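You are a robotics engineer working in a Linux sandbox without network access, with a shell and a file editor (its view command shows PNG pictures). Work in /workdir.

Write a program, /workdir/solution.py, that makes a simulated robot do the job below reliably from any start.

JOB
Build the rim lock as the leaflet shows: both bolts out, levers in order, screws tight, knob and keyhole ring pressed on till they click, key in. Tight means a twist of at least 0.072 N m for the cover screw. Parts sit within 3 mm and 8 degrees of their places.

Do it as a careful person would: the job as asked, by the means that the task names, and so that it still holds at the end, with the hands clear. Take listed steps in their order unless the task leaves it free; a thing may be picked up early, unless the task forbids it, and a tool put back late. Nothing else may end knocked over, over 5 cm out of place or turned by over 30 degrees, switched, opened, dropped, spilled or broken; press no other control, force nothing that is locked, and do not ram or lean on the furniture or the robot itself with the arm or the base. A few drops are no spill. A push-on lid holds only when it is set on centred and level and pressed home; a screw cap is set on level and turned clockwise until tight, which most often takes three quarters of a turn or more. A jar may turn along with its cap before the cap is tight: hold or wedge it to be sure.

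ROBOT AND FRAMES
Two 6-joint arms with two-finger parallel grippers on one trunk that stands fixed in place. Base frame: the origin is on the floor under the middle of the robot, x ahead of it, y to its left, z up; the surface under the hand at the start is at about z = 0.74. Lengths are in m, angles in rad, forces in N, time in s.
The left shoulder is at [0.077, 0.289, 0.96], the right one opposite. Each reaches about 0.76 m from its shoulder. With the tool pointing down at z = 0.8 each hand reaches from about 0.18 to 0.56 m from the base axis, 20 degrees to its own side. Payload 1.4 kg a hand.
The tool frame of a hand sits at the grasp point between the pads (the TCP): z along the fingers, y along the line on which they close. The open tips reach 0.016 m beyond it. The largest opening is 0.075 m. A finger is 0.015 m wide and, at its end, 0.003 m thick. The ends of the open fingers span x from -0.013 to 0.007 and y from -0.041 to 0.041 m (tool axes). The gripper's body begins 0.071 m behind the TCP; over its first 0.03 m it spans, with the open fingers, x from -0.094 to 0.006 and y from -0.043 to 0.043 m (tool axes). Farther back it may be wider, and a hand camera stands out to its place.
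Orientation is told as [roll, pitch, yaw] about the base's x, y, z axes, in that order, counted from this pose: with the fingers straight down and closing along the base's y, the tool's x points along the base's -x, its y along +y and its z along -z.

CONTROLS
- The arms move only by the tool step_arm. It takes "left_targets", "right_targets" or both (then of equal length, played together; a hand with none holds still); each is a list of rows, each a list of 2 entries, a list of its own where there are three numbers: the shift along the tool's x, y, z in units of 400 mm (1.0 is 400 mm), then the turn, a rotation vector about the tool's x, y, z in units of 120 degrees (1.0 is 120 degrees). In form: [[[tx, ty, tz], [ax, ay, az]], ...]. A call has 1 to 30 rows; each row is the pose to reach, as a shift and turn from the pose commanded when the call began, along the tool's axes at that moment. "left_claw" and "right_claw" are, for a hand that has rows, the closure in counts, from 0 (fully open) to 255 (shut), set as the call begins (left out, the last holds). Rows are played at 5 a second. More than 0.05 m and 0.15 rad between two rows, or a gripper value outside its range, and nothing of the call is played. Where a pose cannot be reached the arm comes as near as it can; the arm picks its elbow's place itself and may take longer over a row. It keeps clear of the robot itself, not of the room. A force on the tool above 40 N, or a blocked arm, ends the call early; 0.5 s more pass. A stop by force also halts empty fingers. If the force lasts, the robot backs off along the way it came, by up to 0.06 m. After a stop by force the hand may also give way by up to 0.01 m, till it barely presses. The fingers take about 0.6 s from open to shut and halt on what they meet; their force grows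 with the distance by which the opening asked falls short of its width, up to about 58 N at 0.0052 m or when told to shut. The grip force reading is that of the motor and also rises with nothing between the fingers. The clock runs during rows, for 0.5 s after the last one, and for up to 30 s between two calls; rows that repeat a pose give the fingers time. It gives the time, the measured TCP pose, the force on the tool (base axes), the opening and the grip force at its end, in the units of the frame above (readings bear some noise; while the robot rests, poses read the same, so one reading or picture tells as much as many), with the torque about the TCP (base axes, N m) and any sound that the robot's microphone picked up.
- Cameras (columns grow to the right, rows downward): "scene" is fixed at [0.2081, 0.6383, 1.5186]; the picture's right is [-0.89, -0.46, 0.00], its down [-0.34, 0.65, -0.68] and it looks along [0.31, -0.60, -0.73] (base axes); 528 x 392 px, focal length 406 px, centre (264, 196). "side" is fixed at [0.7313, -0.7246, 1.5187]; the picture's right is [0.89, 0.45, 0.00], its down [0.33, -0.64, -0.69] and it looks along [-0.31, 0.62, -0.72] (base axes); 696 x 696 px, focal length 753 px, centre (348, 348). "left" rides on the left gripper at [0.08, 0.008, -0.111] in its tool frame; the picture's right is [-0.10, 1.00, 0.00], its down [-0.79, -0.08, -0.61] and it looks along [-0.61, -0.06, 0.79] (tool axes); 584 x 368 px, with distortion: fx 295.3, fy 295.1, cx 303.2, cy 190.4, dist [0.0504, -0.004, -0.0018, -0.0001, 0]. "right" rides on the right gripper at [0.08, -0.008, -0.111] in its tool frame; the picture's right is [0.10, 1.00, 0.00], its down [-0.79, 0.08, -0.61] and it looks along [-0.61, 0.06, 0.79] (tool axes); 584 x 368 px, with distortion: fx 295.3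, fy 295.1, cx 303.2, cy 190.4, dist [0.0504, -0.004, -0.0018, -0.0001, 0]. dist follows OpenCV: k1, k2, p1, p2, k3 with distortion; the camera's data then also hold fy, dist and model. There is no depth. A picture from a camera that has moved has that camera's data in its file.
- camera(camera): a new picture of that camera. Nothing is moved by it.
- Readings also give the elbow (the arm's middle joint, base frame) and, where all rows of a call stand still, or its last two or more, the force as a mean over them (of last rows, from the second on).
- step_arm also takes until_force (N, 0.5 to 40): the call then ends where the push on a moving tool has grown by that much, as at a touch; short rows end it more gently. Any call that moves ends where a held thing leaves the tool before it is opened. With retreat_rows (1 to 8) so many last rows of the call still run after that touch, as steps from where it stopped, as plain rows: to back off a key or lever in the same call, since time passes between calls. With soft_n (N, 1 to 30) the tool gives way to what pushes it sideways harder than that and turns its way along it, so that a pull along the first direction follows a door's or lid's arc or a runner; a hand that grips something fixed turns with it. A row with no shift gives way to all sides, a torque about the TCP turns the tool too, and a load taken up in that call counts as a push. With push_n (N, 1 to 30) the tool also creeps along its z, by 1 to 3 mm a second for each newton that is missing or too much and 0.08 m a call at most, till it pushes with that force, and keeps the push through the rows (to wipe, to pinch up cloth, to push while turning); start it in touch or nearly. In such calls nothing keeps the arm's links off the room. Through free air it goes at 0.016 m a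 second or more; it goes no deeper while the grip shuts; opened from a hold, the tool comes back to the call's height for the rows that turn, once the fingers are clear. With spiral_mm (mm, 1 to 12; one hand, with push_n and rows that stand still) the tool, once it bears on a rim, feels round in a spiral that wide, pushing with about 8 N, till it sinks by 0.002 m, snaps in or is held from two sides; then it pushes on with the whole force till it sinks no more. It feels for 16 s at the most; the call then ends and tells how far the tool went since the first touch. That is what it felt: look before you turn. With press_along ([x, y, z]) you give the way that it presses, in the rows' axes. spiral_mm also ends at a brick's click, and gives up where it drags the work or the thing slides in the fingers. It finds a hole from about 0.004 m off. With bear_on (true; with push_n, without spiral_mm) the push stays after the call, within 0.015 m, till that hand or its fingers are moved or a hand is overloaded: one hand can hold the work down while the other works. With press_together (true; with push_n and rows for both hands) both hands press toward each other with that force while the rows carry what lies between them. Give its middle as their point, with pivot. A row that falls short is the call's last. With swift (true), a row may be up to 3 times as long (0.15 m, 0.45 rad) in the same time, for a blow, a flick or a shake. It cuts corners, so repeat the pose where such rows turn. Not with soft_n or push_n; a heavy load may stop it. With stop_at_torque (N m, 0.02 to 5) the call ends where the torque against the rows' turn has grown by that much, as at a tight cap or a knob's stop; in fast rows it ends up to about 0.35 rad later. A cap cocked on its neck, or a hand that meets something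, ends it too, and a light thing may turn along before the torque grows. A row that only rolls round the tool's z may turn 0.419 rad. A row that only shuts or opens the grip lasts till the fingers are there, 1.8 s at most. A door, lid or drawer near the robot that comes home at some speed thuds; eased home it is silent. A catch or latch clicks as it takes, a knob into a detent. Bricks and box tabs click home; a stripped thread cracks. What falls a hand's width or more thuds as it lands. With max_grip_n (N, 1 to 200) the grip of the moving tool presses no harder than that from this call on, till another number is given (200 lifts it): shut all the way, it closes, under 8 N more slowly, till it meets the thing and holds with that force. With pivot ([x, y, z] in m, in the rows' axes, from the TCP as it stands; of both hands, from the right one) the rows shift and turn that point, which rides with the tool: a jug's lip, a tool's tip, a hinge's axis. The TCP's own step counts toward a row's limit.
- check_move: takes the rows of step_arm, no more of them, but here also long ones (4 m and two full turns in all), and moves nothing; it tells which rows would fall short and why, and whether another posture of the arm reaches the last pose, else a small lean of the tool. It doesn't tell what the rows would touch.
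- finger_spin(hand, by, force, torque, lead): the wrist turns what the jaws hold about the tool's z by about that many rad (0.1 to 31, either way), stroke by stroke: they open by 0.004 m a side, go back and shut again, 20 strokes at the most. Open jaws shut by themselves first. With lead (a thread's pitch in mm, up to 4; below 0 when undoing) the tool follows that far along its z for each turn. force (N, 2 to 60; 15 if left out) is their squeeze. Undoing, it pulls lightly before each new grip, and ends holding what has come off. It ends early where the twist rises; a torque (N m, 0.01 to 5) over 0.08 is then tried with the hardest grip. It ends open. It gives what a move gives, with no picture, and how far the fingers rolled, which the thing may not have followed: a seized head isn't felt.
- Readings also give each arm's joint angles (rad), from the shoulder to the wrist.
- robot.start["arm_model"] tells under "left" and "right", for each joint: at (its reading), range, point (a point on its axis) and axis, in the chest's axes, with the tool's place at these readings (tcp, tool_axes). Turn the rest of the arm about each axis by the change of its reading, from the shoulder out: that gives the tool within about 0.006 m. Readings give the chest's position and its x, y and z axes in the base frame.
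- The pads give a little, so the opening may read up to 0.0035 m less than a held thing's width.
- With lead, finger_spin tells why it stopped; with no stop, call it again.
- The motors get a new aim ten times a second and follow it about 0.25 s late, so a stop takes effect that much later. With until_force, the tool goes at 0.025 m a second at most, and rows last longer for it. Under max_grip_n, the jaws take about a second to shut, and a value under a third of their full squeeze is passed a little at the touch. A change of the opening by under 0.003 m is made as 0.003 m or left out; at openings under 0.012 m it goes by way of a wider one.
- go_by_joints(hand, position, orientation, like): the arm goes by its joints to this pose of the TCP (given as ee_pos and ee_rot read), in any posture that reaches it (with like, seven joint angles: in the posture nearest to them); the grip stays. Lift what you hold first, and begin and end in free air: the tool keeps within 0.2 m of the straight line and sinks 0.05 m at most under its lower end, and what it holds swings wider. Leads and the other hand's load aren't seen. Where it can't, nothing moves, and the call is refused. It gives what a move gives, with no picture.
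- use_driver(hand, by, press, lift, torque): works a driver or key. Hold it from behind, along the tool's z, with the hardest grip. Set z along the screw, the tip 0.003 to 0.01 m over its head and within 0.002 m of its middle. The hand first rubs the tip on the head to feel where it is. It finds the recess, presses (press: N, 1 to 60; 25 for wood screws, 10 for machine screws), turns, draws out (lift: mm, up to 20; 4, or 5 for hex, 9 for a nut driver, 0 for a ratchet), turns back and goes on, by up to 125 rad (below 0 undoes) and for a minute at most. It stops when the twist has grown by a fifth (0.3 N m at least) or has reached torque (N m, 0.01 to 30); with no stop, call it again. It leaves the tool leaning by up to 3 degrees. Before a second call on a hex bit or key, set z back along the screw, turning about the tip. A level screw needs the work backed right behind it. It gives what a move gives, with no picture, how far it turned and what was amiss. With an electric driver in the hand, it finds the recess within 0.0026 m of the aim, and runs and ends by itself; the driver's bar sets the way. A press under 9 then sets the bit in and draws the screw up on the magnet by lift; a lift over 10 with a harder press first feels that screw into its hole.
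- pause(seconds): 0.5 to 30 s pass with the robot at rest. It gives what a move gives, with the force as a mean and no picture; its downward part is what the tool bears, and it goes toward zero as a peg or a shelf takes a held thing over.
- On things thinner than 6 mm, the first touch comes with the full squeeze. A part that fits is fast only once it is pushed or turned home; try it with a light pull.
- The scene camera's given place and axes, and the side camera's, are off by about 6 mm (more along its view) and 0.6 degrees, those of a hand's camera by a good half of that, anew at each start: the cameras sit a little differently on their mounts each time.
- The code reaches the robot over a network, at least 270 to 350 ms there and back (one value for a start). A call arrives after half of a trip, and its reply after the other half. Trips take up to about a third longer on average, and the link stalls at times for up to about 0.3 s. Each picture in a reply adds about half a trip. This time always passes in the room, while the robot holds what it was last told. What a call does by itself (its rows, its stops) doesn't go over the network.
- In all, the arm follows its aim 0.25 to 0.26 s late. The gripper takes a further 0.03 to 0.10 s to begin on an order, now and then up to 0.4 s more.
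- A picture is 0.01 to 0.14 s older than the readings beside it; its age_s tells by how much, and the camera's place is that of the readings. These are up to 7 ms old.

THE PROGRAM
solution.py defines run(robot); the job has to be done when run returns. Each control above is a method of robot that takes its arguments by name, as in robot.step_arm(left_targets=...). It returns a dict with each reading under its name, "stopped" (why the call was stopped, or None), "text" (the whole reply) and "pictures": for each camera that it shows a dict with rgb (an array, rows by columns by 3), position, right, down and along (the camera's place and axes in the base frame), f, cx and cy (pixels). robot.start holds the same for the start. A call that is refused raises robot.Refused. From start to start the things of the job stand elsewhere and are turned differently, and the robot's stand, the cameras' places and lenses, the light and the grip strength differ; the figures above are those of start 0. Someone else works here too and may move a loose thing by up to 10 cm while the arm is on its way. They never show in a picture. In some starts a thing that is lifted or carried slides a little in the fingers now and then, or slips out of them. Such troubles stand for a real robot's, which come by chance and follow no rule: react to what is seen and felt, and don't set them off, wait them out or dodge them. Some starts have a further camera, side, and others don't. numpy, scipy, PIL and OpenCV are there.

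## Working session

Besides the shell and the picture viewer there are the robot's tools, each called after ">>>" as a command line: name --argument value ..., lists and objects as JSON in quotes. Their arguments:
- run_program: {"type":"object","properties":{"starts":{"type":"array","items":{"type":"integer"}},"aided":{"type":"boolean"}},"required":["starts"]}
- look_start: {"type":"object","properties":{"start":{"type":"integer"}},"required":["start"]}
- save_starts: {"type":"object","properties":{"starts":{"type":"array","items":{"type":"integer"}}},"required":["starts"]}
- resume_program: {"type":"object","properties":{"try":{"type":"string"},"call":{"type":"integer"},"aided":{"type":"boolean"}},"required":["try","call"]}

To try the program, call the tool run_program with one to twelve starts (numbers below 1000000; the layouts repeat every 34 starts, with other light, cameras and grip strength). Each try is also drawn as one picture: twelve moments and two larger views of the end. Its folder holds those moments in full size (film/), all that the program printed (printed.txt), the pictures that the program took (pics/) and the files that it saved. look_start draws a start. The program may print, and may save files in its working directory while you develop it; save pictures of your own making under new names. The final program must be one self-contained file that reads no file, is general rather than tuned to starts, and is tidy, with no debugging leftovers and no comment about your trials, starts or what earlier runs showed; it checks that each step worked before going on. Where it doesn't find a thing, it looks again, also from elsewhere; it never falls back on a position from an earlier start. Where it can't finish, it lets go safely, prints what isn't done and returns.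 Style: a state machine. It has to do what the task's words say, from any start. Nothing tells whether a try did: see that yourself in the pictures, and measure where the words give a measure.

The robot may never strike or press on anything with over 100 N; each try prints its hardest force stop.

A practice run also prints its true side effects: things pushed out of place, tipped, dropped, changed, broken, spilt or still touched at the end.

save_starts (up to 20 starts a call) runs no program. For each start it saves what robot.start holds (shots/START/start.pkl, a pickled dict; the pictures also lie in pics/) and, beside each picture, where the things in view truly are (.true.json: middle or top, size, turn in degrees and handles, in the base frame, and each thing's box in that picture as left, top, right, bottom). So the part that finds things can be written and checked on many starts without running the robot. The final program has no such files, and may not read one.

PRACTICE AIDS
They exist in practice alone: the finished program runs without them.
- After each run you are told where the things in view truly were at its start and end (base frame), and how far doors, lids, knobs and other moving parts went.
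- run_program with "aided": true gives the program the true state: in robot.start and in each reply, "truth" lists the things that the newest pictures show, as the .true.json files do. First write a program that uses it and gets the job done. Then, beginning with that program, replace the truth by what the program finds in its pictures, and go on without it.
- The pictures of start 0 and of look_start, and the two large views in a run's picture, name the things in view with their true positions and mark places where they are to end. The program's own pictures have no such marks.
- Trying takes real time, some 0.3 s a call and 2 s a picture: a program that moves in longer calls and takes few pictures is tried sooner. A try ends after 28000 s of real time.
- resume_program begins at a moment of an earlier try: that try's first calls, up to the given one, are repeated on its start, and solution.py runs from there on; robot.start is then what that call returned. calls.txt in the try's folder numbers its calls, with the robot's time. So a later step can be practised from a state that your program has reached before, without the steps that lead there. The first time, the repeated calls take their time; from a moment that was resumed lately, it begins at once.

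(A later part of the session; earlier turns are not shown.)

```bash
cd /workdir && cat src/j_plan.py src/k_hold.py src/k_screw.py src/l_job.py
```

```text
# ---------------------------------------------------------------- choosing hands and grips

RELEASE = 3.5
HAND = hand_points(0)
SPREAD = hand_points(1) - HAND
SIGHT = np.linspace((80, 0, -111), (15, 0, 16), 10)
MARGIN = np.clip(-HAND[:, 2] - 10, 0, 35) / 5


def way_in(tools):
    """The direction from which the open hand comes to a thing that lies on the bench."""
    return unit(Z - 2 * tools[..., :3, 2])


def moved(tools, by):
    tools = tools.copy()
    tools[..., :3, 3] += by
    return tools


def hand_at(tools, openings):
    return apply_each(tools, HAND + SPREAD * np.asarray(openings)[..., None, None])


def spread_out(tools, costs, count):
    """Indices of up to so many cheap grips that differ in their attitudes."""
    costs, chosen = costs.copy(), []
    while len(chosen) < count and np.isfinite(costs).any():
        chosen.append(costs.argmin())
        likeness = (tools[:, :3, :3] * tools[chosen[-1], :3, :3]).sum((1, 2))
        costs += np.exp((likeness - 3) * 8)
        costs[chosen[-1]] = np.inf
    return np.array(chosen, int)


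@dataclass
class Plan:
    """A hand takes a part and puts it home, or sets it down at `stop`, or holds it out there for the other."""
    cost: float = np.inf
    arm: Arm = None
    grip: Grip = None
    stop: np.ndarray = None
    taker: Arm = None
    taker_grip: Grip = None


def cheapest(*plans):
    return min(plans, key=lambda plan: plan.cost, default=Plan())


class Planner:
    """Weighs all grips of a part by reach and clearance, for each hand and each way to its home."""
    RELAY, HANDOVER = 3.0, 3.5
    MEETING = np.array([330.0, 0.0, TABLE + 190])

    def __init__(self, bench, part):
        self.bench, self.part, self.others = bench, part, bench.others(part)
        grips = [g for g in part.grips if (part.shape.gap(hand_at(g.tool, g.width + g.slack)) - MARGIN).min() > 0.4]
        self.grips = [Grip(twin @ g.tool, g.width, g.slack, g.cost, g.final) for twin in part.twins for g in grips]
        self.tools, self.widths, self.slacks, self.own, final = (np.array([getattr(g, key) for g in self.grips])
                                                                 for key in ("tool", "width", "slack", "cost", "final"))
        self.own += part.shunned(self.tools)
        self.home = {}
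        for arm in bench.arms:
            costs = np.full(len(final), np.inf)
            costs[final] = self.home_costs(arm, self.tools[final], self.widths[final])
            self.home[arm] = np.tile(costs.reshape(len(part.twins), -1).min(0), len(part.twins))

    # ---- what a pose of the hand costs

    def reach_costs(self, arm, tools, rise):
        leeway = np.minimum(arm.leeway(tools), arm.leeway(moved(tools, rise)))
        return np.where(leeway > 2, 5 / np.maximum(leeway, 1) + 2.5 * (1 + tools[..., 2, 2]), np.inf)

    def costs(self, arm, tools, widths, slacks, rise, most=400):
        """The cost of each pose of the hand, which comes to it from `rise` away."""
        costs = self.reach_costs(arm, tools, rise)
        ok = np.isfinite(costs) & (platform_gap(apply_each(tools, SIGHT)) > 8).all(1)
        heights = tools[ok, 2, :3] @ HAND.T + tools[ok, 2, :3] @ SPREAD.T * widths[ok, None] + tools[ok, 2, 3:]
        ok[ok] = (heights - MARGIN > TABLE - 0.6).all(1)
        rise = np.broadcast_to(rise, (len(tools), 3))
        for some in np.array_split(np.flatnonzero(ok), ok.sum() // most + 1):
            points = hand_at(tools[some], (widths + slacks)[some])
            free = ((self.bench.clutter.leaflet_gap(points) > MARGIN) & (platform_gap(points) > 25)).all(1)
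            room = np.min([(gaps(points + share * rise[some, None], self.others) - MARGIN).min(1)
                           for share in (0, 0.2, 0.5)], axis=0)
            cluttered = (self.bench.clutter.gap(points) < MARGIN + 1).mean(1)
            costs[some] += np.where(free & (room > 0), np.maximum(3 - room, 0) ** 2 / 4, np.inf) + 4 * np.sqrt(cluttered)
        return np.where(ok, costs, np.inf)

    def home_costs(self, arm, tools, widths, lift=0.0):
        home = shifted(self.bench.case.where @ self.part.home, Z * (self.part.drop + lift))
        steepness = unit(apply_each(home @ tools, SIGHT[:1])[:, 0] - apply(home, self.part.tip))[:, 2]
        return self.costs(arm, home @ tools, widths, RELEASE, Z * (self.part.entry + 15)) + 2 * (1 - steepness)

    def pick_costs(self, arm, where, among=slice(None)):
        tools = where @ self.tools[among]
        return self.costs(arm, tools, self.widths[among], self.slacks[among], 30 * way_in(tools)) + self.own[among]

    def down_costs(self, arm, places, tools, widths):
        """What it costs to set the part down in some grips, and by how much it falls as the fingers touch first."""
        falls = np.maximum(TABLE - hand_at(places @ tools, widths)[..., 2].min(1), 0)
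        return self.costs(arm, moved(places @ tools, falls[:, None] * Z), widths, 8, 35 * Z) + falls / 3, falls

    # ---- the ways home

    def without_stop(self, picks):
        plans = []
        for arm, costs in picks.items():
            g = np.argmin(costs + self.home[arm])
            plans.append(Plan(costs[g] + self.home[arm][g], arm, self.grips[g]))
        return cheapest(*plans)

    def handovers(self, arm, among):
        """For each of some grips, the best plan that passes the part on to the other hand."""
        taker = next(other for other in self.bench.arms if other is not arm)
        onward = self.home[taker] + self.own
        takes = spread_out(self.tools, onward, 40)
        attitudes = Rotation.random(700, random_state=0).as_matrix()
        stops = np.array([pose(self.MEETING - r @ self.part.shape.centre, r) for r in attitudes])
        give, take = (self.reach_costs(a, t := stops[:, None] @ self.tools[k], -45 * t[..., :3, 2])
                      + 3 * np.maximum(a.sign * t[..., 1, 2] + 0.4, 0) for a, k in ((arm, among), (taker, takes)))
        plans = []
        for column, g in enumerate(among):
            giver = [(shape, self.tools[g] @ where) for shape, where in hand_shapes(self.widths[g] + RELEASE)]
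            room = np.min([(gaps(hand_at(self.tools[takes] @ pose(-Z * back), (self.widths + self.slacks)[takes]), giver)
                            - MARGIN).min(1, initial=99) for back in (0, 15)], axis=0)
            total = give[:, column, None] + take + onward[takes] + np.where(room > 0.5, 3 / np.maximum(room, 0.5), np.inf)
            plans.append(Plan())
            if np.isfinite(total).any():
                stop, t = np.unravel_index(total.argmin(), total.shape)
                plans[-1] = Plan(total.min() + self.HANDOVER, arm, self.grips[g], stops[stop], taker, self.grips[takes[t]])
        return plans

    def with_handover(self, picks):
        plans = []
        for arm, costs in picks.items():
            among = spread_out(self.tools, costs, 25)
            for g, plan in zip(among, self.handovers(arm, among)):
                plan.cost += costs[g]
                plans.append(plan)
        return cheapest(*plans)

    def free_places(self, rest):
        """Poses on the table, in one attitude, with room all round."""
        rng = np.random.default_rng(len(self.part.failed_grips))
        places = np.array([flat(x, y, TABLE, yaw) @ rest for x, y, yaw in rng.uniform((250, -400, 0), (520, 400, 360), (2500, 3))])
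        points = apply_each(places, self.part.shape.some(60))
        room = np.minimum(gaps(points, self.others), self.bench.clutter.gap(points)).min(1)
        return places[(room > min(11, room.max() - 0.1)) & (points[..., 0].min(1) > 225)][:600]

    def with_relay(self, picks, rest, onward):
        """The best plan that sets the part down, in that attitude, where a hand can take it better."""
        places = self.free_places(rest)
        upright = 3 * (1 + (rest @ self.tools)[:, 2, 2])
        firsts = {arm: spread_out(self.tools, costs + upright, 30) for arm, costs in picks.items()}
        seconds = {arm: spread_out(self.tools, costs + self.own + upright, 40) for arm, costs in onward.items()}
        rough = sum(np.min([(self.reach_costs(arm, places[:, None] @ self.tools[among], 45 * Z) + costs[arm][among])
                            .min(1, initial=np.inf) for arm, among in side.items()], axis=0)
                    for side, costs in ((firsts, picks), (seconds, onward)))
        best = Plan()
        for place in places[np.argsort(rough)[:25]]:
            again = min((self.pick_costs(arm, place, among) + onward[arm][among]).min(initial=np.inf)
                        for arm, among in seconds.items())
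            for arm, among in firsts.items():
                costs, falls = self.down_costs(arm, place, self.tools[among], self.widths[among])
                total = picks[arm][among] + costs + again + self.RELAY
                if total.min(initial=np.inf) < best.cost:
                    k = total.argmin()
                    best = Plan(total[k], arm, self.grips[among[k]], shifted(place, falls[k] * Z))
        return best

    def best(self):
        part = self.part
        picks = {arm: self.pick_costs(arm, part.where) for arm in self.bench.arms}
        upright = lying(part.shape, part.rests[0][:3, :3])
        plan = self.without_stop(picks)
        if plan.cost > self.RELAY + 1.5:
            plan = cheapest(plan, self.with_relay(picks, upright, self.home))
        if plan.cost > self.HANDOVER + 3:
            plan = cheapest(plan, self.with_handover(picks))
        if not np.isfinite(plan.cost):
            rest = lying(part.shape, part.where[:3, :3])
            onward = {arm: np.full(len(self.grips), np.inf) for arm in self.bench.arms}
            for arm, costs in onward.items():
                among = spread_out(self.tools, self.own + 10 * (1 + (rest @ self.tools)[:, 2, 2]), 25)
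                costs[among] = [p.cost for p in self.handovers(arm, among)]
            plan = self.with_relay(picks, rest, onward)
        return plan

    def face_home(self, hold):
        """Takes the held part as that of its twins which goes home best, and tells whether it can go home at all."""
        in_hands = hold.in_hand @ self.part.twins
        costs = self.home_costs(hold.arm, np.linalg.inv(in_hands), np.full(len(in_hands), hold.grip.width), 2.0)
        hold.in_hand, hold.seat = in_hands[costs.argmin()], hold.seat @ self.part.twins[costs.argmin()]
        return np.isfinite(costs.min())

    def way_down(self, hold):
        """A place on the table for a part that is in a hand, in its usual attitude if that can be."""
        for attitude in (self.part.rests[0], hold.where):
            places = self.free_places(lying(self.part.shape, attitude[:3, :3]))
            costs, falls = self.down_costs(hold.arm, places, inv(hold.in_hand), np.full(len(places), hold.arm.opening))
            if np.isfinite(costs).any():
                return shifted(places[costs.argmin()], falls[costs.argmin()] * Z)
        raise Setback(f"there is no place to set the {self.part.name} down")


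# ---------------------------------------------------------------- a part in a hand

def clipped(vector, length):
    return vector * min(1.0, length / (np.linalg.norm(vector) + 1e-9))


def track(match, guess, frame, doubt, *searches):
    """Score and pose of a thing that most likely lies at the guess, but may have moved within some ranges."""
    spreads = (1.5, 1, 0.7, 0.7)
    near = match.refine(guess, frame, doubt, spreads)
    best = match.score(near), near
    bar = 1.15 * best[0] + 0.03
    for ranges in searches:
        far = match.refine(match.search(guess, frame, *ranges), frame, 3 * doubt, spreads)
        if (score := match.score(far)) > bar:
            best, bar = (score, far), score
    return best


class Hold:
    """A part between the fingers of one hand."""
    PRELOAD = 5.0
    SPOTS = np.dstack(np.meshgrid(steps(4, 0.25), steps(4, 0.25)))
    BELIEF = 1 / (1 + (SPOTS ** 2).sum(-1) / 3) ** 2

    def __init__(self, bench, arm, part, grip, where):
        """Shuts the fingers on a part that is at `where`."""
        self.bench, self.arm, self.part, self.grip = bench, arm, part, grip
        off = inv(arm.tool) @ where @ grip.tool
        self.in_hand = self.seat = pose(off[:3, 3] * (1, 0, 1), rot(rotvec(off[:3, :3]) * Y)) @ inv(grip.tool)
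        if grip.width < 13:
            arm.set_opening(0, 3)
        arm.set_opening(0)

    @property
    def where(self):
        return self.arm.tool @ self.in_hand

    @property
    def firm(self):
        return max(self.grip.width - 4.5, 0.6) < self.arm.opening < self.grip.width + 2

    def tool_for(self, where):
        return where @ inv(self.in_hand)

    def inspect(self, view, cue):
        """Measures how the part sits in the fingers, starting from where it was last seen to come to rest."""
        tool, where = self.arm.tool, self.arm.tool @ self.seat
        up = (where[:3, :3] @ self.part.home[2, :3]) if self.grip.final else Z
        frame = pose(apply(tool, Z * 10), np.c_[unit(np.cross(tool[:3, 1], up)), tool[:3, 1],
                                                unit(np.cross(np.cross(tool[:3, 1], up), tool[:3, 1]))])
        match = Match([view], self.part.shape, self.bench.others(self.part), cue)
        score, where = track(match, where, frame, sigmas((0.7, 0.4, 0.6), (0.7, 1.5, 1.5)),
                             (steps(6, 1), steps(1, 1), steps(6, 2), [0], steps(12, 2), steps(2, 2)),
                             (steps(2, 1), steps(1, 1), steps(2, 2), [0], steps(6, 2), steps(20, 1)))
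        self.in_hand = inv(tool) @ where
        shift, angle = self.part.apart(self.seat, self.in_hand)
        if shift > 1.5 or angle > 2.5:
            self.seat = self.in_hand
        self.arm.load = apply(self.in_hand, self.part.shape.some(200))
        self.part.where = None
        return score

    def bring(self, where, within):
        self.arm.settle(self.tool_for(where), within, apply(self.in_hand, self.part.tip))

    def offset(self, goal):
        return apply(self.where, self.part.tip) - apply(goal, self.part.tip)

    def sink(self, goal, slack):
        """Lets the part down by stages, with a light load, and tells whether it got down to the goal."""
        arm, tip = self.arm, apply(self.in_hand, self.part.tip)
        height, before = self.offset(goal)[2], np.inf
        while height > 0.3 and before - height > 1.2:
            arm.lower(arm.strain(tip)[2] - slack + min(height + 2, self.PRELOAD))
            height, before = self.offset(goal)[2], height
        return height < self.part.enough - self.part.drop

    def feel_in(self, goal, taps=16):
        """Sinks the part to the goal. Where it lands on a rim, it taps about for the way in."""
        arm, tip = self.arm, apply(self.in_hand, self.part.tip)
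        slack, belief = arm.strain(tip)[2], self.BELIEF.copy()
        seated = self.sink(goal, slack)
        for _ in range(taps):
            if seated:
                break
            landed = self.offset(goal)
            belief *= 1 - 0.8 * np.exp(-((self.SPOTS - landed[:2]) ** 2).sum(-1) / 0.6)
            spot = self.SPOTS.reshape(-1, 2)[ndimage.gaussian_filter(belief, 1.5).argmax()]
            arm.hop(shifted(arm.aim, np.r_[clipped(spot - landed[:2], 2.5), 0]), self.PRELOAD + 4)
            seated = self.offset(goal)[2] < max(landed[2] - 1.5, self.part.enough - self.part.drop) and self.sink(goal, slack)
        return seated

    def let_go(self, way):
        """Opens the fingers as far as there is room, and takes them away."""
        arm = self.arm
        self.part.where = self.where
        openings = np.minimum(self.grip.width + np.arange(RELEASE, 12, 1.5), WIDEST)
        room = gaps(hand_at(arm.tool[None], openings), self.bench.others(self.part)).min(1)
        arm.set_opening(openings[np.argmax(np.minimum(room, (openings - self.grip.width) / 2))])
        arm.unload()
        arm.move(shifted(arm.tool, way), 8.0)


# ---------------------------------------------------------------- turning a screw with the fingers

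class Spinner:
    """One hand, upright over a screw that stands in its hole."""
    YAWS = np.arange(360, -360, -7.5)
    PITCH, TIGHT = 0.8, 0.11
    OPEN, SHUT = 19.0, 6.5

    def __init__(self, bench, screw):
        self.bench, self.screw = bench, screw
        self.home = bench.case.where @ screw.home
        self.arm = bench.use(max(bench.arms, key=lambda arm: len(self.sweep(arm))))
        self.yaws = self.sweep(self.arm)
        if len(self.yaws) < 8:
            raise Setback(f"no hand can turn the {screw.name}")

    def tools(self, yaws):
        """Poses with the fingertips round the head, just above the cover."""
        return np.array([pose(apply(self.home, Z * 30.4), turn(Z, yaw) @ HAND_DOWN) for yaw in yaws])

    def sweep(self, arm):
        """The longest clockwise run of yaws that an arm can go through."""
        tools = self.tools(self.YAWS)
        runs, count = ndimage.label(np.minimum(arm.leeway(tools), arm.leeway(moved(tools, 18 * Z))) > 3)
        return max((self.YAWS[runs == k + 1] for k in range(count)), key=len, default=[])

    def measure(self):
        """Looks at the screw, and tells how far it stands above its seat."""
        self.arm.set_opening(self.OPEN)
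        self.arm.travel(shifted(self.tools(self.yaws)[0], 14 * Z))
        view = self.arm.look()
        self.home = self.bench.sight_lock(view, self.screw, self.screw.where) @ self.screw.home
        guess = shifted(self.home, Z * (self.screw.where - self.home)[2, 3])
        score, self.screw.where = track(Match([view], SCREW, self.bench.others(self.screw)), guess, self.home,
                                        sigmas((0.4, 0.4, 2), (3, 3, 0.1)), ([0], [0], steps(8, 1), [0], [0], [0]))
        if score < 0.25:
            raise Setback(f"the {self.screw.name} is not in its hole")
        return (self.screw.where - self.home)[2, 3]

    def run_down(self, depth):
        """Turns the screw in, stroke by stroke, by about that depth or till it grows stiff."""
        arm, tools = self.arm, self.tools(self.yaws)
        aims = [arm.aim_for(tool, arm.reading_for(before)) for before, tool in zip(tools, tools[1:])]
        arm.land(tools[0], Z, 10)
        start = arm.aim
        for _ in range(int(depth / self.PITCH * len(self.YAWS) / 2 / len(aims)) + 1):
            start = shifted(start, 0.7 * twist_between(arm.tool, tools[0], 16 * Z)[:3])
            arm.set_opening(self.SHUT)
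            gripped = arm.opening > self.SHUT + 0.3
            stiff = gripped and not arm.try_play(aims, stop_at_torque=self.TIGHT + 0.04)
            arm.set_opening(self.OPEN)
            if stiff or not gripped:
                break
            arm.play([shifted(aim, 4 * Z) for aim in (*aims[::-3], start, start)], swift=True)
            arm.play([shifted(start, 2 * Z), start])
        arm.move(shifted(arm.tool, 14 * Z))

    def tighten(self):
        """Turns on with the wrist's own feel for the twist, and tells whether that rose to the full torque."""
        arm = self.arm
        arm.land(self.tools(self.yaws)[0], Z, 10)
        arm.take(arm.robot.finger_spin(hand=arm.side, by=2.0, force=20, torque=self.TIGHT, lead=self.PITCH))
        tight = "rose to the torque" in arm.reply["text"]
        arm.lose_aim()
        arm.move(shifted(arm.tool, 16 * Z))
        return tight


# ---------------------------------------------------------------- the job

class Job:
    """The state machine. Each state is a method that returns the next one, or None at the end."""

    def __init__(self, robot):
        self.bench = Bench([Arm(robot, side) for side in ("right", "left")])
        self.part = self.plan = self.hold = None

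    def survey(self):
        for arm in self.bench.arms:
            arm.park()
        self.bench.survey()
        return self.next_part

    def next_part(self):
        self.part = next((part for part in self.bench.parts if not part.fitted), None)
        return self.examine if self.part else self.finish

    def examine(self):
        if self.part.cue == "tint":
            self.confirm(self.bench.look_at(self.part.middle))
        return self.choose

    def choose(self):
        self.plan = Planner(self.bench, self.part).best()
        return self.pick

    def confirm(self, view):
        part = self.part
        match = Match([view], part.shape, self.bench.others(part), part.cue)
        yaws = [0] if part.is_round(part.where) else steps(9, 3)
        score, part.where = track(match, part.at_rest(part.where), pose(part.middle), sigmas((1.5, 1.5, 0.5), (0.3, 0.3, 3)),
                                  (steps(7, 1), steps(7, 1), [0], [0], [0], yaws))
        return score

    def pick(self):
        arm, part, grip = self.bench.use(self.plan.arm), self.part, self.plan.grip
        way = way_in(part.where @ grip.tool)
        arm.set_opening(grip.width + grip.slack + 6)
        arm.travel(shifted(part.where @ grip.tool, 45 * way))
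        self.confirm(arm.look())
        arm.set_opening(grip.width + grip.slack)
        arm.settle(shifted(part.where @ grip.tool, 18 * way), 2.5, 16 * Z, way)
        self.confirm(arm.look())
        arm.land(part.where @ grip.tool, way, 12, hand_at(part.where @ grip.tool, grip.width)[:, 2].min() < TABLE + 1)
        self.hold = Hold(self.bench, arm, part, grip, part.where)
        if not self.hold.firm:
            raise Setback(f"the fingers missed the {part.name}")
        self.hold.inspect(arm.look(), part.cue)
        arm.move(shifted(arm.tool, 45 * Z), 8.0)
        arm.weigh()
        self.hold.inspect(arm.look(), part.cue)
        return self.fit if self.plan.stop is None else self.hand_over if self.plan.taker else self.set_down

    def set_down(self):
        hold, stop = self.hold, self.plan.stop
        hold.arm.travel(hold.tool_for(shifted(stop, 35 * Z)))
        hold.inspect(hold.arm.look(), self.part.cue)
        hold.bring(shifted(stop, 6 * Z), 2.0)
        hold.sink(stop, hold.arm.strain(apply(hold.in_hand, self.part.tip))[2])
        hold.let_go(40 * way_in(hold.arm.tool))
        self.hold = None
        self.part.where = self.part.at_rest(self.part.where)
        self.confirm(hold.arm.look())
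        return self.choose

    def hand_over(self):
        giving, taker, grip, part = self.hold, self.plan.taker, self.plan.taker_grip, self.part
        giver = giving.arm
        giver.travel(giving.tool_for(self.plan.stop))
        giving.inspect(giver.look(), part.cue)
        taker.set_opening(grip.width + grip.slack)
        where = giving.where
        taker.travel(where @ grip.tool @ pose(-45 * Z))
        fingers = [(shape, giver.tool @ place) for shape, place in hand_shapes(giver.opening)]
        for back in (18, 0):
            match = Match([taker.look()], part.shape, fingers, part.cue)
            frame = pose(apply(where, part.shape.centre), taker.tool[:3, :3])
            _, where = track(match, where, frame, sigmas(1.2, 1), (steps(5, 1), steps(5, 1), [0], [0], [0], steps(3, 3)))
            taker.settle(where @ grip.tool @ pose(-back * Z), 1.0)
        self.hold = Hold(self.bench, taker, part, grip, where)
        giving.let_go(-45 * giver.tool[:3, 2])
        giver.park()
        self.hold.inspect(taker.look(), part.cue)
        return self.fit

    def fit(self):
        hold, part, bench = self.hold, self.part, self.bench
        arm, home = hold.arm, bench.case.where @ part.home
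        if not Planner(bench, part).face_home(hold):
            raise Setback(f"the {part.name} sits badly in the fingers")
        arm.travel(hold.tool_for(shifted(home, Z * (part.entry + 18))))
        for _ in range(3):
            view = arm.look()
            hold.inspect(view, "shade")
            home = bench.sight_lock(view, part, hold.where) @ part.home
            hold.bring(shifted(home, Z * (part.entry + 5)), 2.5)
            view = arm.look()
            hold.inspect(view, "shade")
            home = bench.sight_lock(view, part, hold.where) @ part.home
            arm.hop(shifted(arm.aim, Z * (part.entry + 3) - hold.offset(home)))
            if hold.feel_in(shifted(home, Z * part.drop)):
                break
            arm.move(hold.tool_for(shifted(home, Z * (part.entry + 12))), 8.0)
        else:
            raise Setback(f"the {part.name} would not go in")
        if part.finish == "press":
            return self.press_home
        hold.let_go(Z * (part.entry + 22))
        self.hold = None
        part.where = shifted(bench.case.where @ part.home, Z * (4 if part.finish else 0))
        return self.screw_down if part.finish else self.check

    def press_home(self):
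        hold, part = self.hold, self.part
        arm, home = hold.arm, self.bench.case.where @ part.home
        for force in (8, 16, 24, 30):
            arm.try_play([arm.aim] * 10, push_n=force, press_along=list(arm.aim[:3, :3].T @ -arm.as_read(Z)))
            say("press", force, tw(twist_between(home, hold.where, part.tip)), arm.reply[arm.side + "_wrist_force"], arm.opening, arm.reply["stopped"])
            arm.lose_aim()
            if "click" in arm.reply["text"]:
                break
        arm.play([arm.aim] * 2)
        hold.let_go(Z * (part.entry + 22))
        self.hold = None
        part.where = home
        return self.check

    def screw_down(self):
        screw = self.part
        spinner = Spinner(self.bench, screw)
        height = spinner.measure()
        for _ in range(6):
            spinner.run_down(max(height, 1.0))
            height = spinner.measure()
            if height < 2 and spinner.tighten():
                screw.where, screw.fitted = self.bench.case.where @ screw.home, True
                return self.next_part
        raise Setback(f"the {screw.name} would not tighten")

    def check(self):
        arm, part = self.plan.taker or self.plan.arm, self.part
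        view = arm.look()
        match = Match([view], part.shape, self.bench.others(part), part.cue)
        home = self.bench.sight_lock(view, part, part.where) @ part.home
        track(match, home, pose(apply(home, part.shape.centre)), sigmas((1, 1, 0.5), (1, 1, 2)),
              (steps(6, 1), steps(6, 1), [0], [0], [0], steps(9, 3)))
        part.fitted = True
        return self.next_part

    def finish(self):
        for arm in self.bench.arms:
            arm.park()
```

```bash
cd /workdir && cat dev/wrap.py dev/x6.py tools/mk.py tools/ev.py tools/snap.py tools/lib.py tools/plans.py tools/sub.py
```

```text
# ================================================================ development wrapper
import zlib, pickle, time, io, os, traceback
VERBOSE = True
class Tap:
    def __init__(s, robot, calls=0): s.r, s.start, s.calls, s.t, s.last = robot, robot.start, calls, 0.0, None
    def __getattr__(s, name):
        def call(**kw):
            out = getattr(s.r, name)(**kw); s.calls += 1; s.t = out.get('time', s.t); s.last = out
            odd = [l for l in out.get('text', '').split('\n') if l and not l.startswith(('left_', 'right_', 'chest', 'time', 'stops so far', 'left joints allow', 'right joints allow'))]
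            if odd and name != 'camera': say('   <%s %s> %s' % (name, {k: v for k, v in kw.items() if 'targets' not in k and k != 'press_along'}, ' | '.join(odd)[:500]), {k: out[k] for k in out if 'sound' in k})
            return out
        return call
_LOG = open('log.txt', 'w'); _EV = open('events.pkl', 'wb'); _TAP = [None]; _JOB = [None]; _N = [0]
def say(*a):
    t = _TAP[0]; print('%4d %6.1f' % (t.calls, t.t), *a, file=_LOG, flush=True)
def f1(v): return '[' + ' '.join('%.1f' % x for x in v) + ']'
def tw(t): return f1(t[:3]) + f1(np.degrees(t[3:]))
def _name(shape): return next((k for k, v in globals().items() if v is shape), None)
def _vid(v):
    if not hasattr(v, 'vid'):
        v.vid = _N[0]; _N[0] += 1
        pickle.dump(('view', v.vid, dict(v.picture, rgb=cv2.imencode('.png', v.rgb)[1]), v.camera, v.arm.side, v.arm.opening, v.arm.mount, v.reading), _EV); _EV.flush()
    return v.vid
def _fit(kind, views, shape, others, guess, found, score):
    ids = [_vid(v) for v in views]
    pickle.dump(('fit', kind, ids, _name(shape), [(_name(s), w) for s, w in others], guess, found, score, _TAP[0].calls), _EV); _EV.flush()
    say('   %s v%s %s score %.2f moved %s' % (kind, ids, _name(shape), score, tw(twist_between(guess, found, shape.centre))))
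_track = track
def track(match, guess, *a):
    s, f = _track(match, guess, *a); _fit('track', match.views, match.shape, match.others, guess, f, s); return s, f
_fl = fit_lying
def fit_lying(part, guess, views, known, *a):
    s, f = _fl(part, guess, views, known, *a)
    if _JOB[0].part is not None and len(views) == 1: _fit('lying', views, part.shape, known, guess, f, s)
    return s, f
_lower = Arm.lower
def lower(self, depth, *a):
    t = self.tool; _lower(self, depth, *a)
    if VERBOSE: say('      lower %.1f' % depth, 'went', f1((self.tool - t)[:3, 3]), 'strain', f1(self.strain(16 * Z)), 'tip above table %.1f' % (hand_at(self.tool, self.opening)[:, 2].min() - TABLE))
Arm.lower = lower
_hop = Arm.hop
def hop(self, landing, *a, **k):
    shift, t = (landing - self.aim)[:3, 3], self.tool; _hop(self, landing, *a, **k); h = _JOB[0].hold; g = getattr(h, 'goal', None)
    if VERBOSE or g is not None: say('      hop', f1(shift), 'went', f1((self.tool - t)[:3, 3]), 'at ' + f1(h.offset(g)) if g is not None else '')
Arm.hop = hop
_land = Arm.land
def land(self, target, *a):
    c = _TAP[0].calls; _land(self, target, *a); say('    landed in', _TAP[0].calls - c, tw(twist_between(target, self.tool, 16 * Z)))
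Arm.land = land
_sink, _feel = Hold.sink, Hold.feel_in
def sink(self, goal, *a):
    c, o = _TAP[0].calls, self.offset(goal); r = _sink(self, goal, *a); say('     sink from', f1(o), 'to', f1(self.offset(goal)), 'in', _TAP[0].calls - c, r); return r
def feel_in(self, goal, *a):
    self.goal = goal; c = _TAP[0].calls; r = _feel(self, goal, *a); say('    FEEL', self.part.name, r, 'calls', _TAP[0].calls - c, tw(twist_between(goal, self.where, self.part.tip))); self.goal = None; return r
Hold.sink, Hold.feel_in = sink, feel_in
_settle = Arm.settle
def settle(self, target, within=1.0, point=(0, 0, 0), *a):
    c = _TAP[0].calls; _settle(self, target, within, point, *a); say('    settled in', _TAP[0].calls - c, tw(twist_between(target, self.tool, point)))
Arm.settle = settle
_travel = Arm.travel
def travel(self, target):
    t = _TAP[0].t; _travel(self, target); say('    travel %s %.1f s' % (self.side, _TAP[0].t - t), tw(twist_between(target, self.tool, (0, 0, 0))), 'droop', f1(self.droop * 1000) if self.droop.any() else '')
Arm.travel = travel
_so = Arm.set_opening
def set_opening(self, width, *a):
    t = self.tool; _so(self, width, *a); say('    opening %s %.1f -> %.1f' % (self.side, width, self.opening), 'tool went', f1((self.tool - t)[:3, 3]))
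Arm.set_opening = set_opening
KEEP = ('where', 'tumbled', 'fitted', 'dismissed', 'failed_grips')
def snapshot(job, state):
    b = job.bench; things = [b.case, b.rack, b.stand, *b.parts]
    d = dict(start=dict(_TAP[0].start), state=state.__name__, part=job.part and job.part.name, calls=_TAP[0].calls,
             arms=[{k: v for k, v in vars(a).items() if k not in ('robot', 'linkage', 'reply', 'roof')} for a in b.arms],
             things={t.name: {k: getattr(t, k) for k in KEEP if hasattr(t, k)} for t in things},
             bench={k: v for k, v in vars(b).items() if k in ('rounds',)}, clutter=b.clutter and vars(b.clutter))
    if d['clutter']: d['clutter'] = {k: v if k == 'low' else np.clip(v, -127, 127).astype(np.int8) for k, v in d['clutter'].items()}
    d['start']['pictures'] = {k: dict(p, rgb=None) for k, p in d['start']['pictures'].items()}
    grip = lambda g: g and vars(g); side = lambda a: a and b.arms.index(a)
    if job.plan: p = job.plan; d['plan'] = (p.cost, side(p.arm), grip(p.grip), p.stop, side(p.taker), grip(p.taker_grip))
    if job.hold: h = job.hold; d['hold'] = (side(h.arm), grip(h.grip), {k: v for k, v in vars(h).items() if k not in ('bench', 'arm', 'part', 'grip')})
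    os.makedirs('snap', exist_ok=True); pickle.dump(d, open('snap/%d.pkl' % d['calls'], 'wb'))
def restore(d, tap):
    tap.start, tap.calls = d['start'], d['calls']; job = Job(tap); b = job.bench
    for a, v in zip(b.arms, d['arms']): vars(a).update(v)
    for t in [b.case, b.rack, b.stand, *b.parts]: vars(t).update(d['things'][t.name])
    vars(b).update(d['bench'])
    if d['clutter']: b.clutter = Clutter.__new__(Clutter); vars(b.clutter).update(d['clutter'])
    for a in b.arms:
        if b.clutter: a.roof, a.charted = b.roof, True
    job.part = d['part'] and b.named[d['part']]
    grip = lambda g: g and Grip(**{'slack': 8.0, **g}); arm = lambda k: None if k is None else b.arms[k]
    if 'plan' in d: p = d['plan']; job.plan = Plan(p[0], arm(p[1]), grip(p[2]), p[3], arm(p[4]), grip(p[5]))
    if 'hold' in d:
        h = job.hold = Hold.__new__(Hold); h.bench, h.arm, h.part, h.grip = b, arm(d['hold'][0]), job.part, grip(d['hold'][1]); vars(h).update(d['hold'][2])
    return job, getattr(job, d['state'])
def run(robot):
    tap = _TAP[0] = Tap(robot); t0 = time.time()
    if RESUME: job, state = restore(pickle.loads(zlib.decompress(RESUME)), tap)
    else: job = Job(tap); state = job.survey
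    _JOB[0] = job
    if START_STATE: state = getattr(job, START_STATE)
    while state:
        snapshot(job, state); name = state.__name__
        if STOP(job, name): break
        say('==', name, job.part and job.part.name, '(real %.0f s, cpu %.0f s)' % (time.time() - t0, time.process_time()))
        try:
            state = job.step(state) if hasattr(job, 'step') else state()
        except Exception as e:
            say(traceback.format_exc()); print('EXC', name, job.part and job.part.name, repr(e)); break
        if name == 'choose' and job.plan:
            p = job.plan; tilt = lambda T: '%.0f°' % np.degrees(np.arccos(-T[2, 2]))
            say('   plan', p.arm.side, 'cost %.1f' % p.cost, 'width', p.grip.width, 'at', f1(job.part.middle), 'tilt', tilt(job.part.where @ p.grip.tool), 'handover' if p.taker else 'relay to ' + f1(p.stop[:3, 3]) if p.stop is not None else 'direct')
    print('calls', tap.calls, 'sim %.0f' % tap.t, 'real %.0f' % (time.time() - t0), 'fitted', sum(p.fitted for p in job.bench.parts))
def lever_rows(arm, point):
    q = arm.linkage.joints(arm.reading); F = arm.linkage.frames(q)
    return np.array([np.r_[np.cross(f[:3, k], point - f[:3, 3]) / 1000, f[:3, k]] for f, k in zip(F, Linkage.AXES)])
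def note(arm, tag):
    r = arm.reply; W = np.r_[r[arm.side + '_wrist_force'], r[arm.side + '_ft_torque']]; tau = -lever_rows(arm, arm.reading[:3, 3]) @ W
    dq = arm.linkage.joints(arm.aim) - arm.linkage.joints(arm.reading)
    say('NOTE', tag, 'F', f1(W[:3]), 'tau', np.round(tau, 2), 'dq', f1(dq * 1000), 'open %.1f' % arm.opening); return tau, dq
def probe(self):
    b = self.bench; arm = b.use(b.arms[0]); arm.set_opening(0); data = []
    t = pose((330, -370, TABLE + 16), HAND_DOWN); arm.travel(shifted(t, 20 * Z)); arm.land(t, Z, 10); a0 = arm.aim
    for tw_ in ((0, 0, -10, 0, 0, 0), (0, 0, -20, 0, 0, 0), (0, 10, -20, 0, 0, 0), (0, -10, -20, 0, 0, 0), (8, 0, -20, 0, 0, 0), (-8, 0, -20, 0, 0, 0), (0, 0, -20, 0, 0, .05), (0, 0, -20, 0, 0, -.05), (0, 0, -30, 0, 0, 0), (0, 0, 0, 0, 0, 0)):
        arm.play(glide(arm.aim, nudged(a0, np.array(tw_, float), a0[:3, 3]), 4.0) + [nudged(a0, np.array(tw_, float), a0[:3, 3])] * 3); data.append(note(arm, tw_))
    T, D = np.array(data).transpose(1, 0, 2); K = np.array([np.polyfit(D[:, j], T[:, j], 1)[0] for j in range(6)]); say('K', K)
    arm.move(shifted(t, 30 * Z)); K = np.where(K > 3, K, 10)
    for name, grip_z, width in (('knob', 32.3, 48.8), ('keyhole ring', 9 + 11.5, 32)):
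        part = b.named[name]; home = b.case.where @ part.home; arm.set_opening(width + 10)
        z = 32.3 + 6 if name == 'knob' else 19.5
        tools = np.array([pose(apply(home, Z * z), turn(Z, yaw) @ HAND_DOWN) for yaw in range(0, 360, 15)])
        c = Planner(b, part).costs(arm, tools, np.full(24, width), 8, 30 * Z); t = tools[c.argmin()]; say(name, f1(c))
        arm.travel(shifted(t, 25 * Z)); view = arm.look(); new = b.sight_lock(view, part, home) @ part.home; t = shifted(t, (new - home)[:3, 3])
        track(Match([view], part.shape, b.others(part)), new, new, sigmas((.5, .5, 2), 1))
        arm.land(t, Z, 12); arm.set_opening(0); q0 = arm.linkage.joints(arm.aim); t0 = arm.tool; note(arm, 'start')
        rows = lever_rows(arm, apply(arm.reading, Z * 10))[:, :3] @ arm.as_read(Z); a0 = arm.aim
        for F in (6, 12, 18, 24, 30, 35):
            a = arm.linkage.tool(q0 - rows * F / K); ok = arm.try_play(glide(arm.aim, a, 4.0) + [a] * 3); note(arm, F); say('   went', tw(twist_between(t0, arm.tool, Z * 10)), 'aim', tw(twist_between(a0, a, Z * 10)))
            if 'click' in arm.reply['text'] or not ok: say(arm.reply['text']); break
        arm.play(glide(arm.aim, a0, 6.0) + [a0]); note(arm, 'relaxed'); say('   went', tw(twist_between(t0, arm.tool, Z * 10)))
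        for F in (-6, -10):
            a = arm.linkage.tool(q0 - rows * F / K); arm.try_play(glide(arm.aim, a, 4.0) + [a] * 2); note(arm, F); say('   went', tw(twist_between(t0, arm.tool, Z * 10)))
            if (arm.tool - t0)[2, 3] > 2: break
        arm.play(glide(arm.aim, shifted(a0, -4 * Z), 6.0) + [a0]); arm.set_opening(width + 8); arm.move(shifted(t, 30 * Z))
    arm.park()
Job.probe = probe
#!/usr/bin/env python3
"""mk.py [--resume RUN CALL] [--stop EXPR] [--state NAME] [--extra FILE]: builds the dev solution.py"""
import argparse,glob
p=argparse.ArgumentParser(); p.add_argument('--resume',nargs=2); p.add_argument('--stop',default='False'); p.add_argument('--state'); p.add_argument('--extra'); a=p.parse_args()
s=''.join(open(f).read() for f in sorted(glob.glob('/workdir/src/*.py')))
s=s.replace('\ndef run(robot):','\ndef final_run(robot):')+open('/workdir/dev/wrap.py').read()
s+='RESUME = %r\n'%(__import__('zlib').compress(open('/workdir/runs/%s/snap/%s.pkl'%tuple(a.resume),'rb').read()) if a.resume else None)
s+='START_STATE = %r\nSTOP = lambda job, state: %s\n'%(a.state,a.stop)
if a.extra: s+=open(a.extra).read()
compile(s,'solution.py','exec'); open('/workdir/solution.py','w').write(s); print(len(s))
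from lib import *
class FakeArm: pass
def events(run):
    f=open(glob.glob(f'/workdir/runs/{run}*/events.pkl')[0] if not os.path.exists(f'/workdir/runs/{run}/events.pkl') else f'/workdir/runs/{run}/events.pkl','rb'); V={}; F=[]
    while True:
        try: e=pickle.load(f)
        except Exception: break
        if e[0]=='view':
            _,k,p,cam,side,op,mount,reading=e; p['rgb']=cv2.imdecode(p['rgb'],1); v=View(p,cam); v.hand=[(s,inv(mount)@w) for s,w in hand_shapes(op)]
            v.side,v.opening,v.mount,v.reading,v.vid=side,op,mount,reading,k; v.tool=cam@inv(mount); V[k]=v
        else:
            _,kind,ids,sh,others,guess,found,score,call=e; G=globals(); o=R(); o.kind,o.views,o.name,o.shape,o.guess,o.found,o.score,o.call=kind,[V[i] for i in ids],sh,G.get(sh),guess,found,score,call
            o.others=[(G[s],w) for s,w in others if s]; F.append(o)
    return V,F
class R: pass
def show(run,picks,size=520,cols=3,guess=False):
    """picks: list of 'vid' or 'vid:SHAPE' (crop round that shape); all fits of the view are drawn"""
    V,F=events(run); ims=[]; labels=[]
    for p in picks:
        vid,*rest=str(p).split(':'); v=V[int(vid)]; fs=[f for f in F if v in f.views]
        items=[(f.shape,f.guess if guess else f.found) for f in fs]; box=None; pad=12
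        if rest and rest[0]=='all': box=[(0,0),(583,367)]
        elif rest and rest[0][0].isdigit(): b=list(map(int,rest[0].split(','))); box=[b[:2],b[2:]]; pad=0
        elif rest:
            f=next(f for f in fs if f.name==rest[0]); box=v.project(apply(f.found,f.shape.skin)); box=np.clip(box,0,[583,367]); pad=22
        U=[v.project(apply(T,v.visible_edges(f.shape,T,f.others)[0])) for f,(S,T) in zip(fs,items)]
        B=np.vstack(U) if box is None else np.array(box); 
        if not len(B): B=np.array([(0,0),(583,367)])
        a=np.clip(B.min(0)-pad,0,[570,355]).astype(int); b=np.maximum(B.max(0)+pad,a+10).astype(int)
        im=v.rgb[a[1]:b[1],a[0]:b[0]]; im=(255*np.clip(im/max(np.percentile(im,97),1),0,1)**.7).astype(np.uint8); z=size/max(im.shape[:2])
        im=cv2.resize(im,None,fx=z,fy=z,interpolation=cv2.INTER_CUBIC)
        for A,c in zip(U,[(255,0,0),(0,255,0),(0,255,255),(255,0,255),(255,255,0)]*3):
            for u in ((A-a+.5)*z-.5).round().astype(int):
                if 0<=u[0]<im.shape[1] and 0<=u[1]<im.shape[0]: im[u[1],u[0]]=c
        ims.append(im); labels.append('v%s '%vid+' '.join('%s %.2f'%(f.name[:5],f.score) for f in fs))
    mont(ims,cols,labels=labels)
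if __name__=='__main__':
    a=sys.argv[2:]; kw={k:int(v) for k,v in (x.split('=') for x in a if '=' in x)}
    show(sys.argv[1],[x for x in a if '=' not in x],**kw)
from layouts import *
def load_snap(run,call):
    d=pickle.load(open(f'/workdir/runs/{run}/snap/{call}.pkl','rb')); r=R(); r.start=d['start']; job=Job(r); b=job.bench
    for a,v in zip(b.arms,d['arms']): vars(a).update(v)
    for t in [b.case,b.rack,b.stand,*b.parts]: vars(t).update(d['things'][t.name])
    if d['clutter']: b.clutter=Clutter.__new__(Clutter); vars(b.clutter).update(d['clutter'])
    job.d=d; return job
def why(B,p):
    P=Planner(B,p)
    for arm in B.arms:
        T=p.where@P.tools; rise=30*way_in(T); ok=np.isfinite(P.own); n0=ok.sum(); l0=arm.leeway(T); l1=arm.leeway(moved(T,rise))
        ok0=ok&(l0>2); ok&=np.isfinite(P.reach_costs(arm,T,rise)); pts=hand_at(T,P.widths+P.slacks)
        ok2=ok&((pts[...,2]-MARGIN).min(1)>TABLE-.5); ok3=ok2&(B.clutter.leaflet_gap(pts)>MARGIN).all(1)&(platform_gap(pts)>25).all(1); c=P.pick_costs(arm,p.where)
        print(' ',p.name,p.middle.round(),arm.side,'own',n0,'reach',ok0.sum(),ok.sum(),'table',ok2.sum(),'leaflet',ok3.sum(),'free',np.isfinite(c).sum(),'home',np.isfinite(P.home[arm]).sum(),'best leeway %.1f'%np.where(np.isfinite(P.own),l0,-9).max())
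import sys,pickle,time,glob,os
sys.path.insert(0,'/workdir/tools')
for _f in sorted(glob.glob('/workdir/src/*.py')): exec(compile(open(_f).read(),_f,'exec'))
from mont import mont
np.set_printoptions(precision=2,suppress=True,linewidth=200)
def draw(v,items,z=3,pad=12,others=(),box=None):
    U=[v.project(apply(T,v.visible_edges(S,T,others)[0])) for S,T in items]; A=np.vstack(U+[v.project(apply(items[0][1],items[0][0].centre[None]))])
    B=A if box is None else np.array(box); a=np.clip(B.min(0)-pad,0,[570,355]).astype(int); b=np.maximum(B.max(0)+pad,a+10).astype(int)
    im=v.rgb[a[1]:b[1],a[0]:b[0]]; im=(255*np.clip(im/max(np.percentile(im,97),1),0,1)**.8).astype(np.uint8)
    if z>10: z=min(8,z/max(im.shape[:2]))
    im=cv2.resize(im,None,fx=z,fy=z,interpolation=cv2.INTER_CUBIC)
    for u in ((A-a+.5)*z-.5).round().astype(int):
        if 0<=u[0]<im.shape[1] and 0<=u[1]<im.shape[0]: im[u[1],u[0]]=(255,0,0)
    return im
import sys; sys.path.insert(0,'/workdir/tools')
from snap import *
for n in map(int,sys.argv[1:]):
    B=layout(n); out=[]; t0=time.time()
    for p in B.parts:
        if p.where is not None:
            try:
                pl=Planner(B,p).best()
                if not np.isfinite(pl.cost): raise Setback()
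                kind='H' if pl.taker else 'R' if pl.stop is not None else ''
                out.append('%s:%s%s%.0f'%(p.name[:3],pl.arm.side[0],kind,pl.cost))
            except Setback as e: out.append(p.name[:3]+':XXX'); why(B,p)
        p.where=B.case.where@p.home
    print(n,' '.join(out),'%.0fs'%(time.time()-t0),flush=True)
def sub(f,a,b):
    f='/workdir/src/'+f if '/' not in f else f
    s=open(f).read(); assert s.count(a)==1,(f,a,s.count(a)); open(f,'w').write(s.replace(a,b))
def cut(f,start,end,new):
    """replaces from `start` up to (not including) `end`"""
    f='/workdir/src/'+f if '/' not in f else f
    s=open(f).read(); assert s.count(start)==1,(f,start,s.count(start)); i=s.index(start); j=s.index(end,i+1) if end else len(s); open(f,'w').write(s[:i]+new+s[j:])
```

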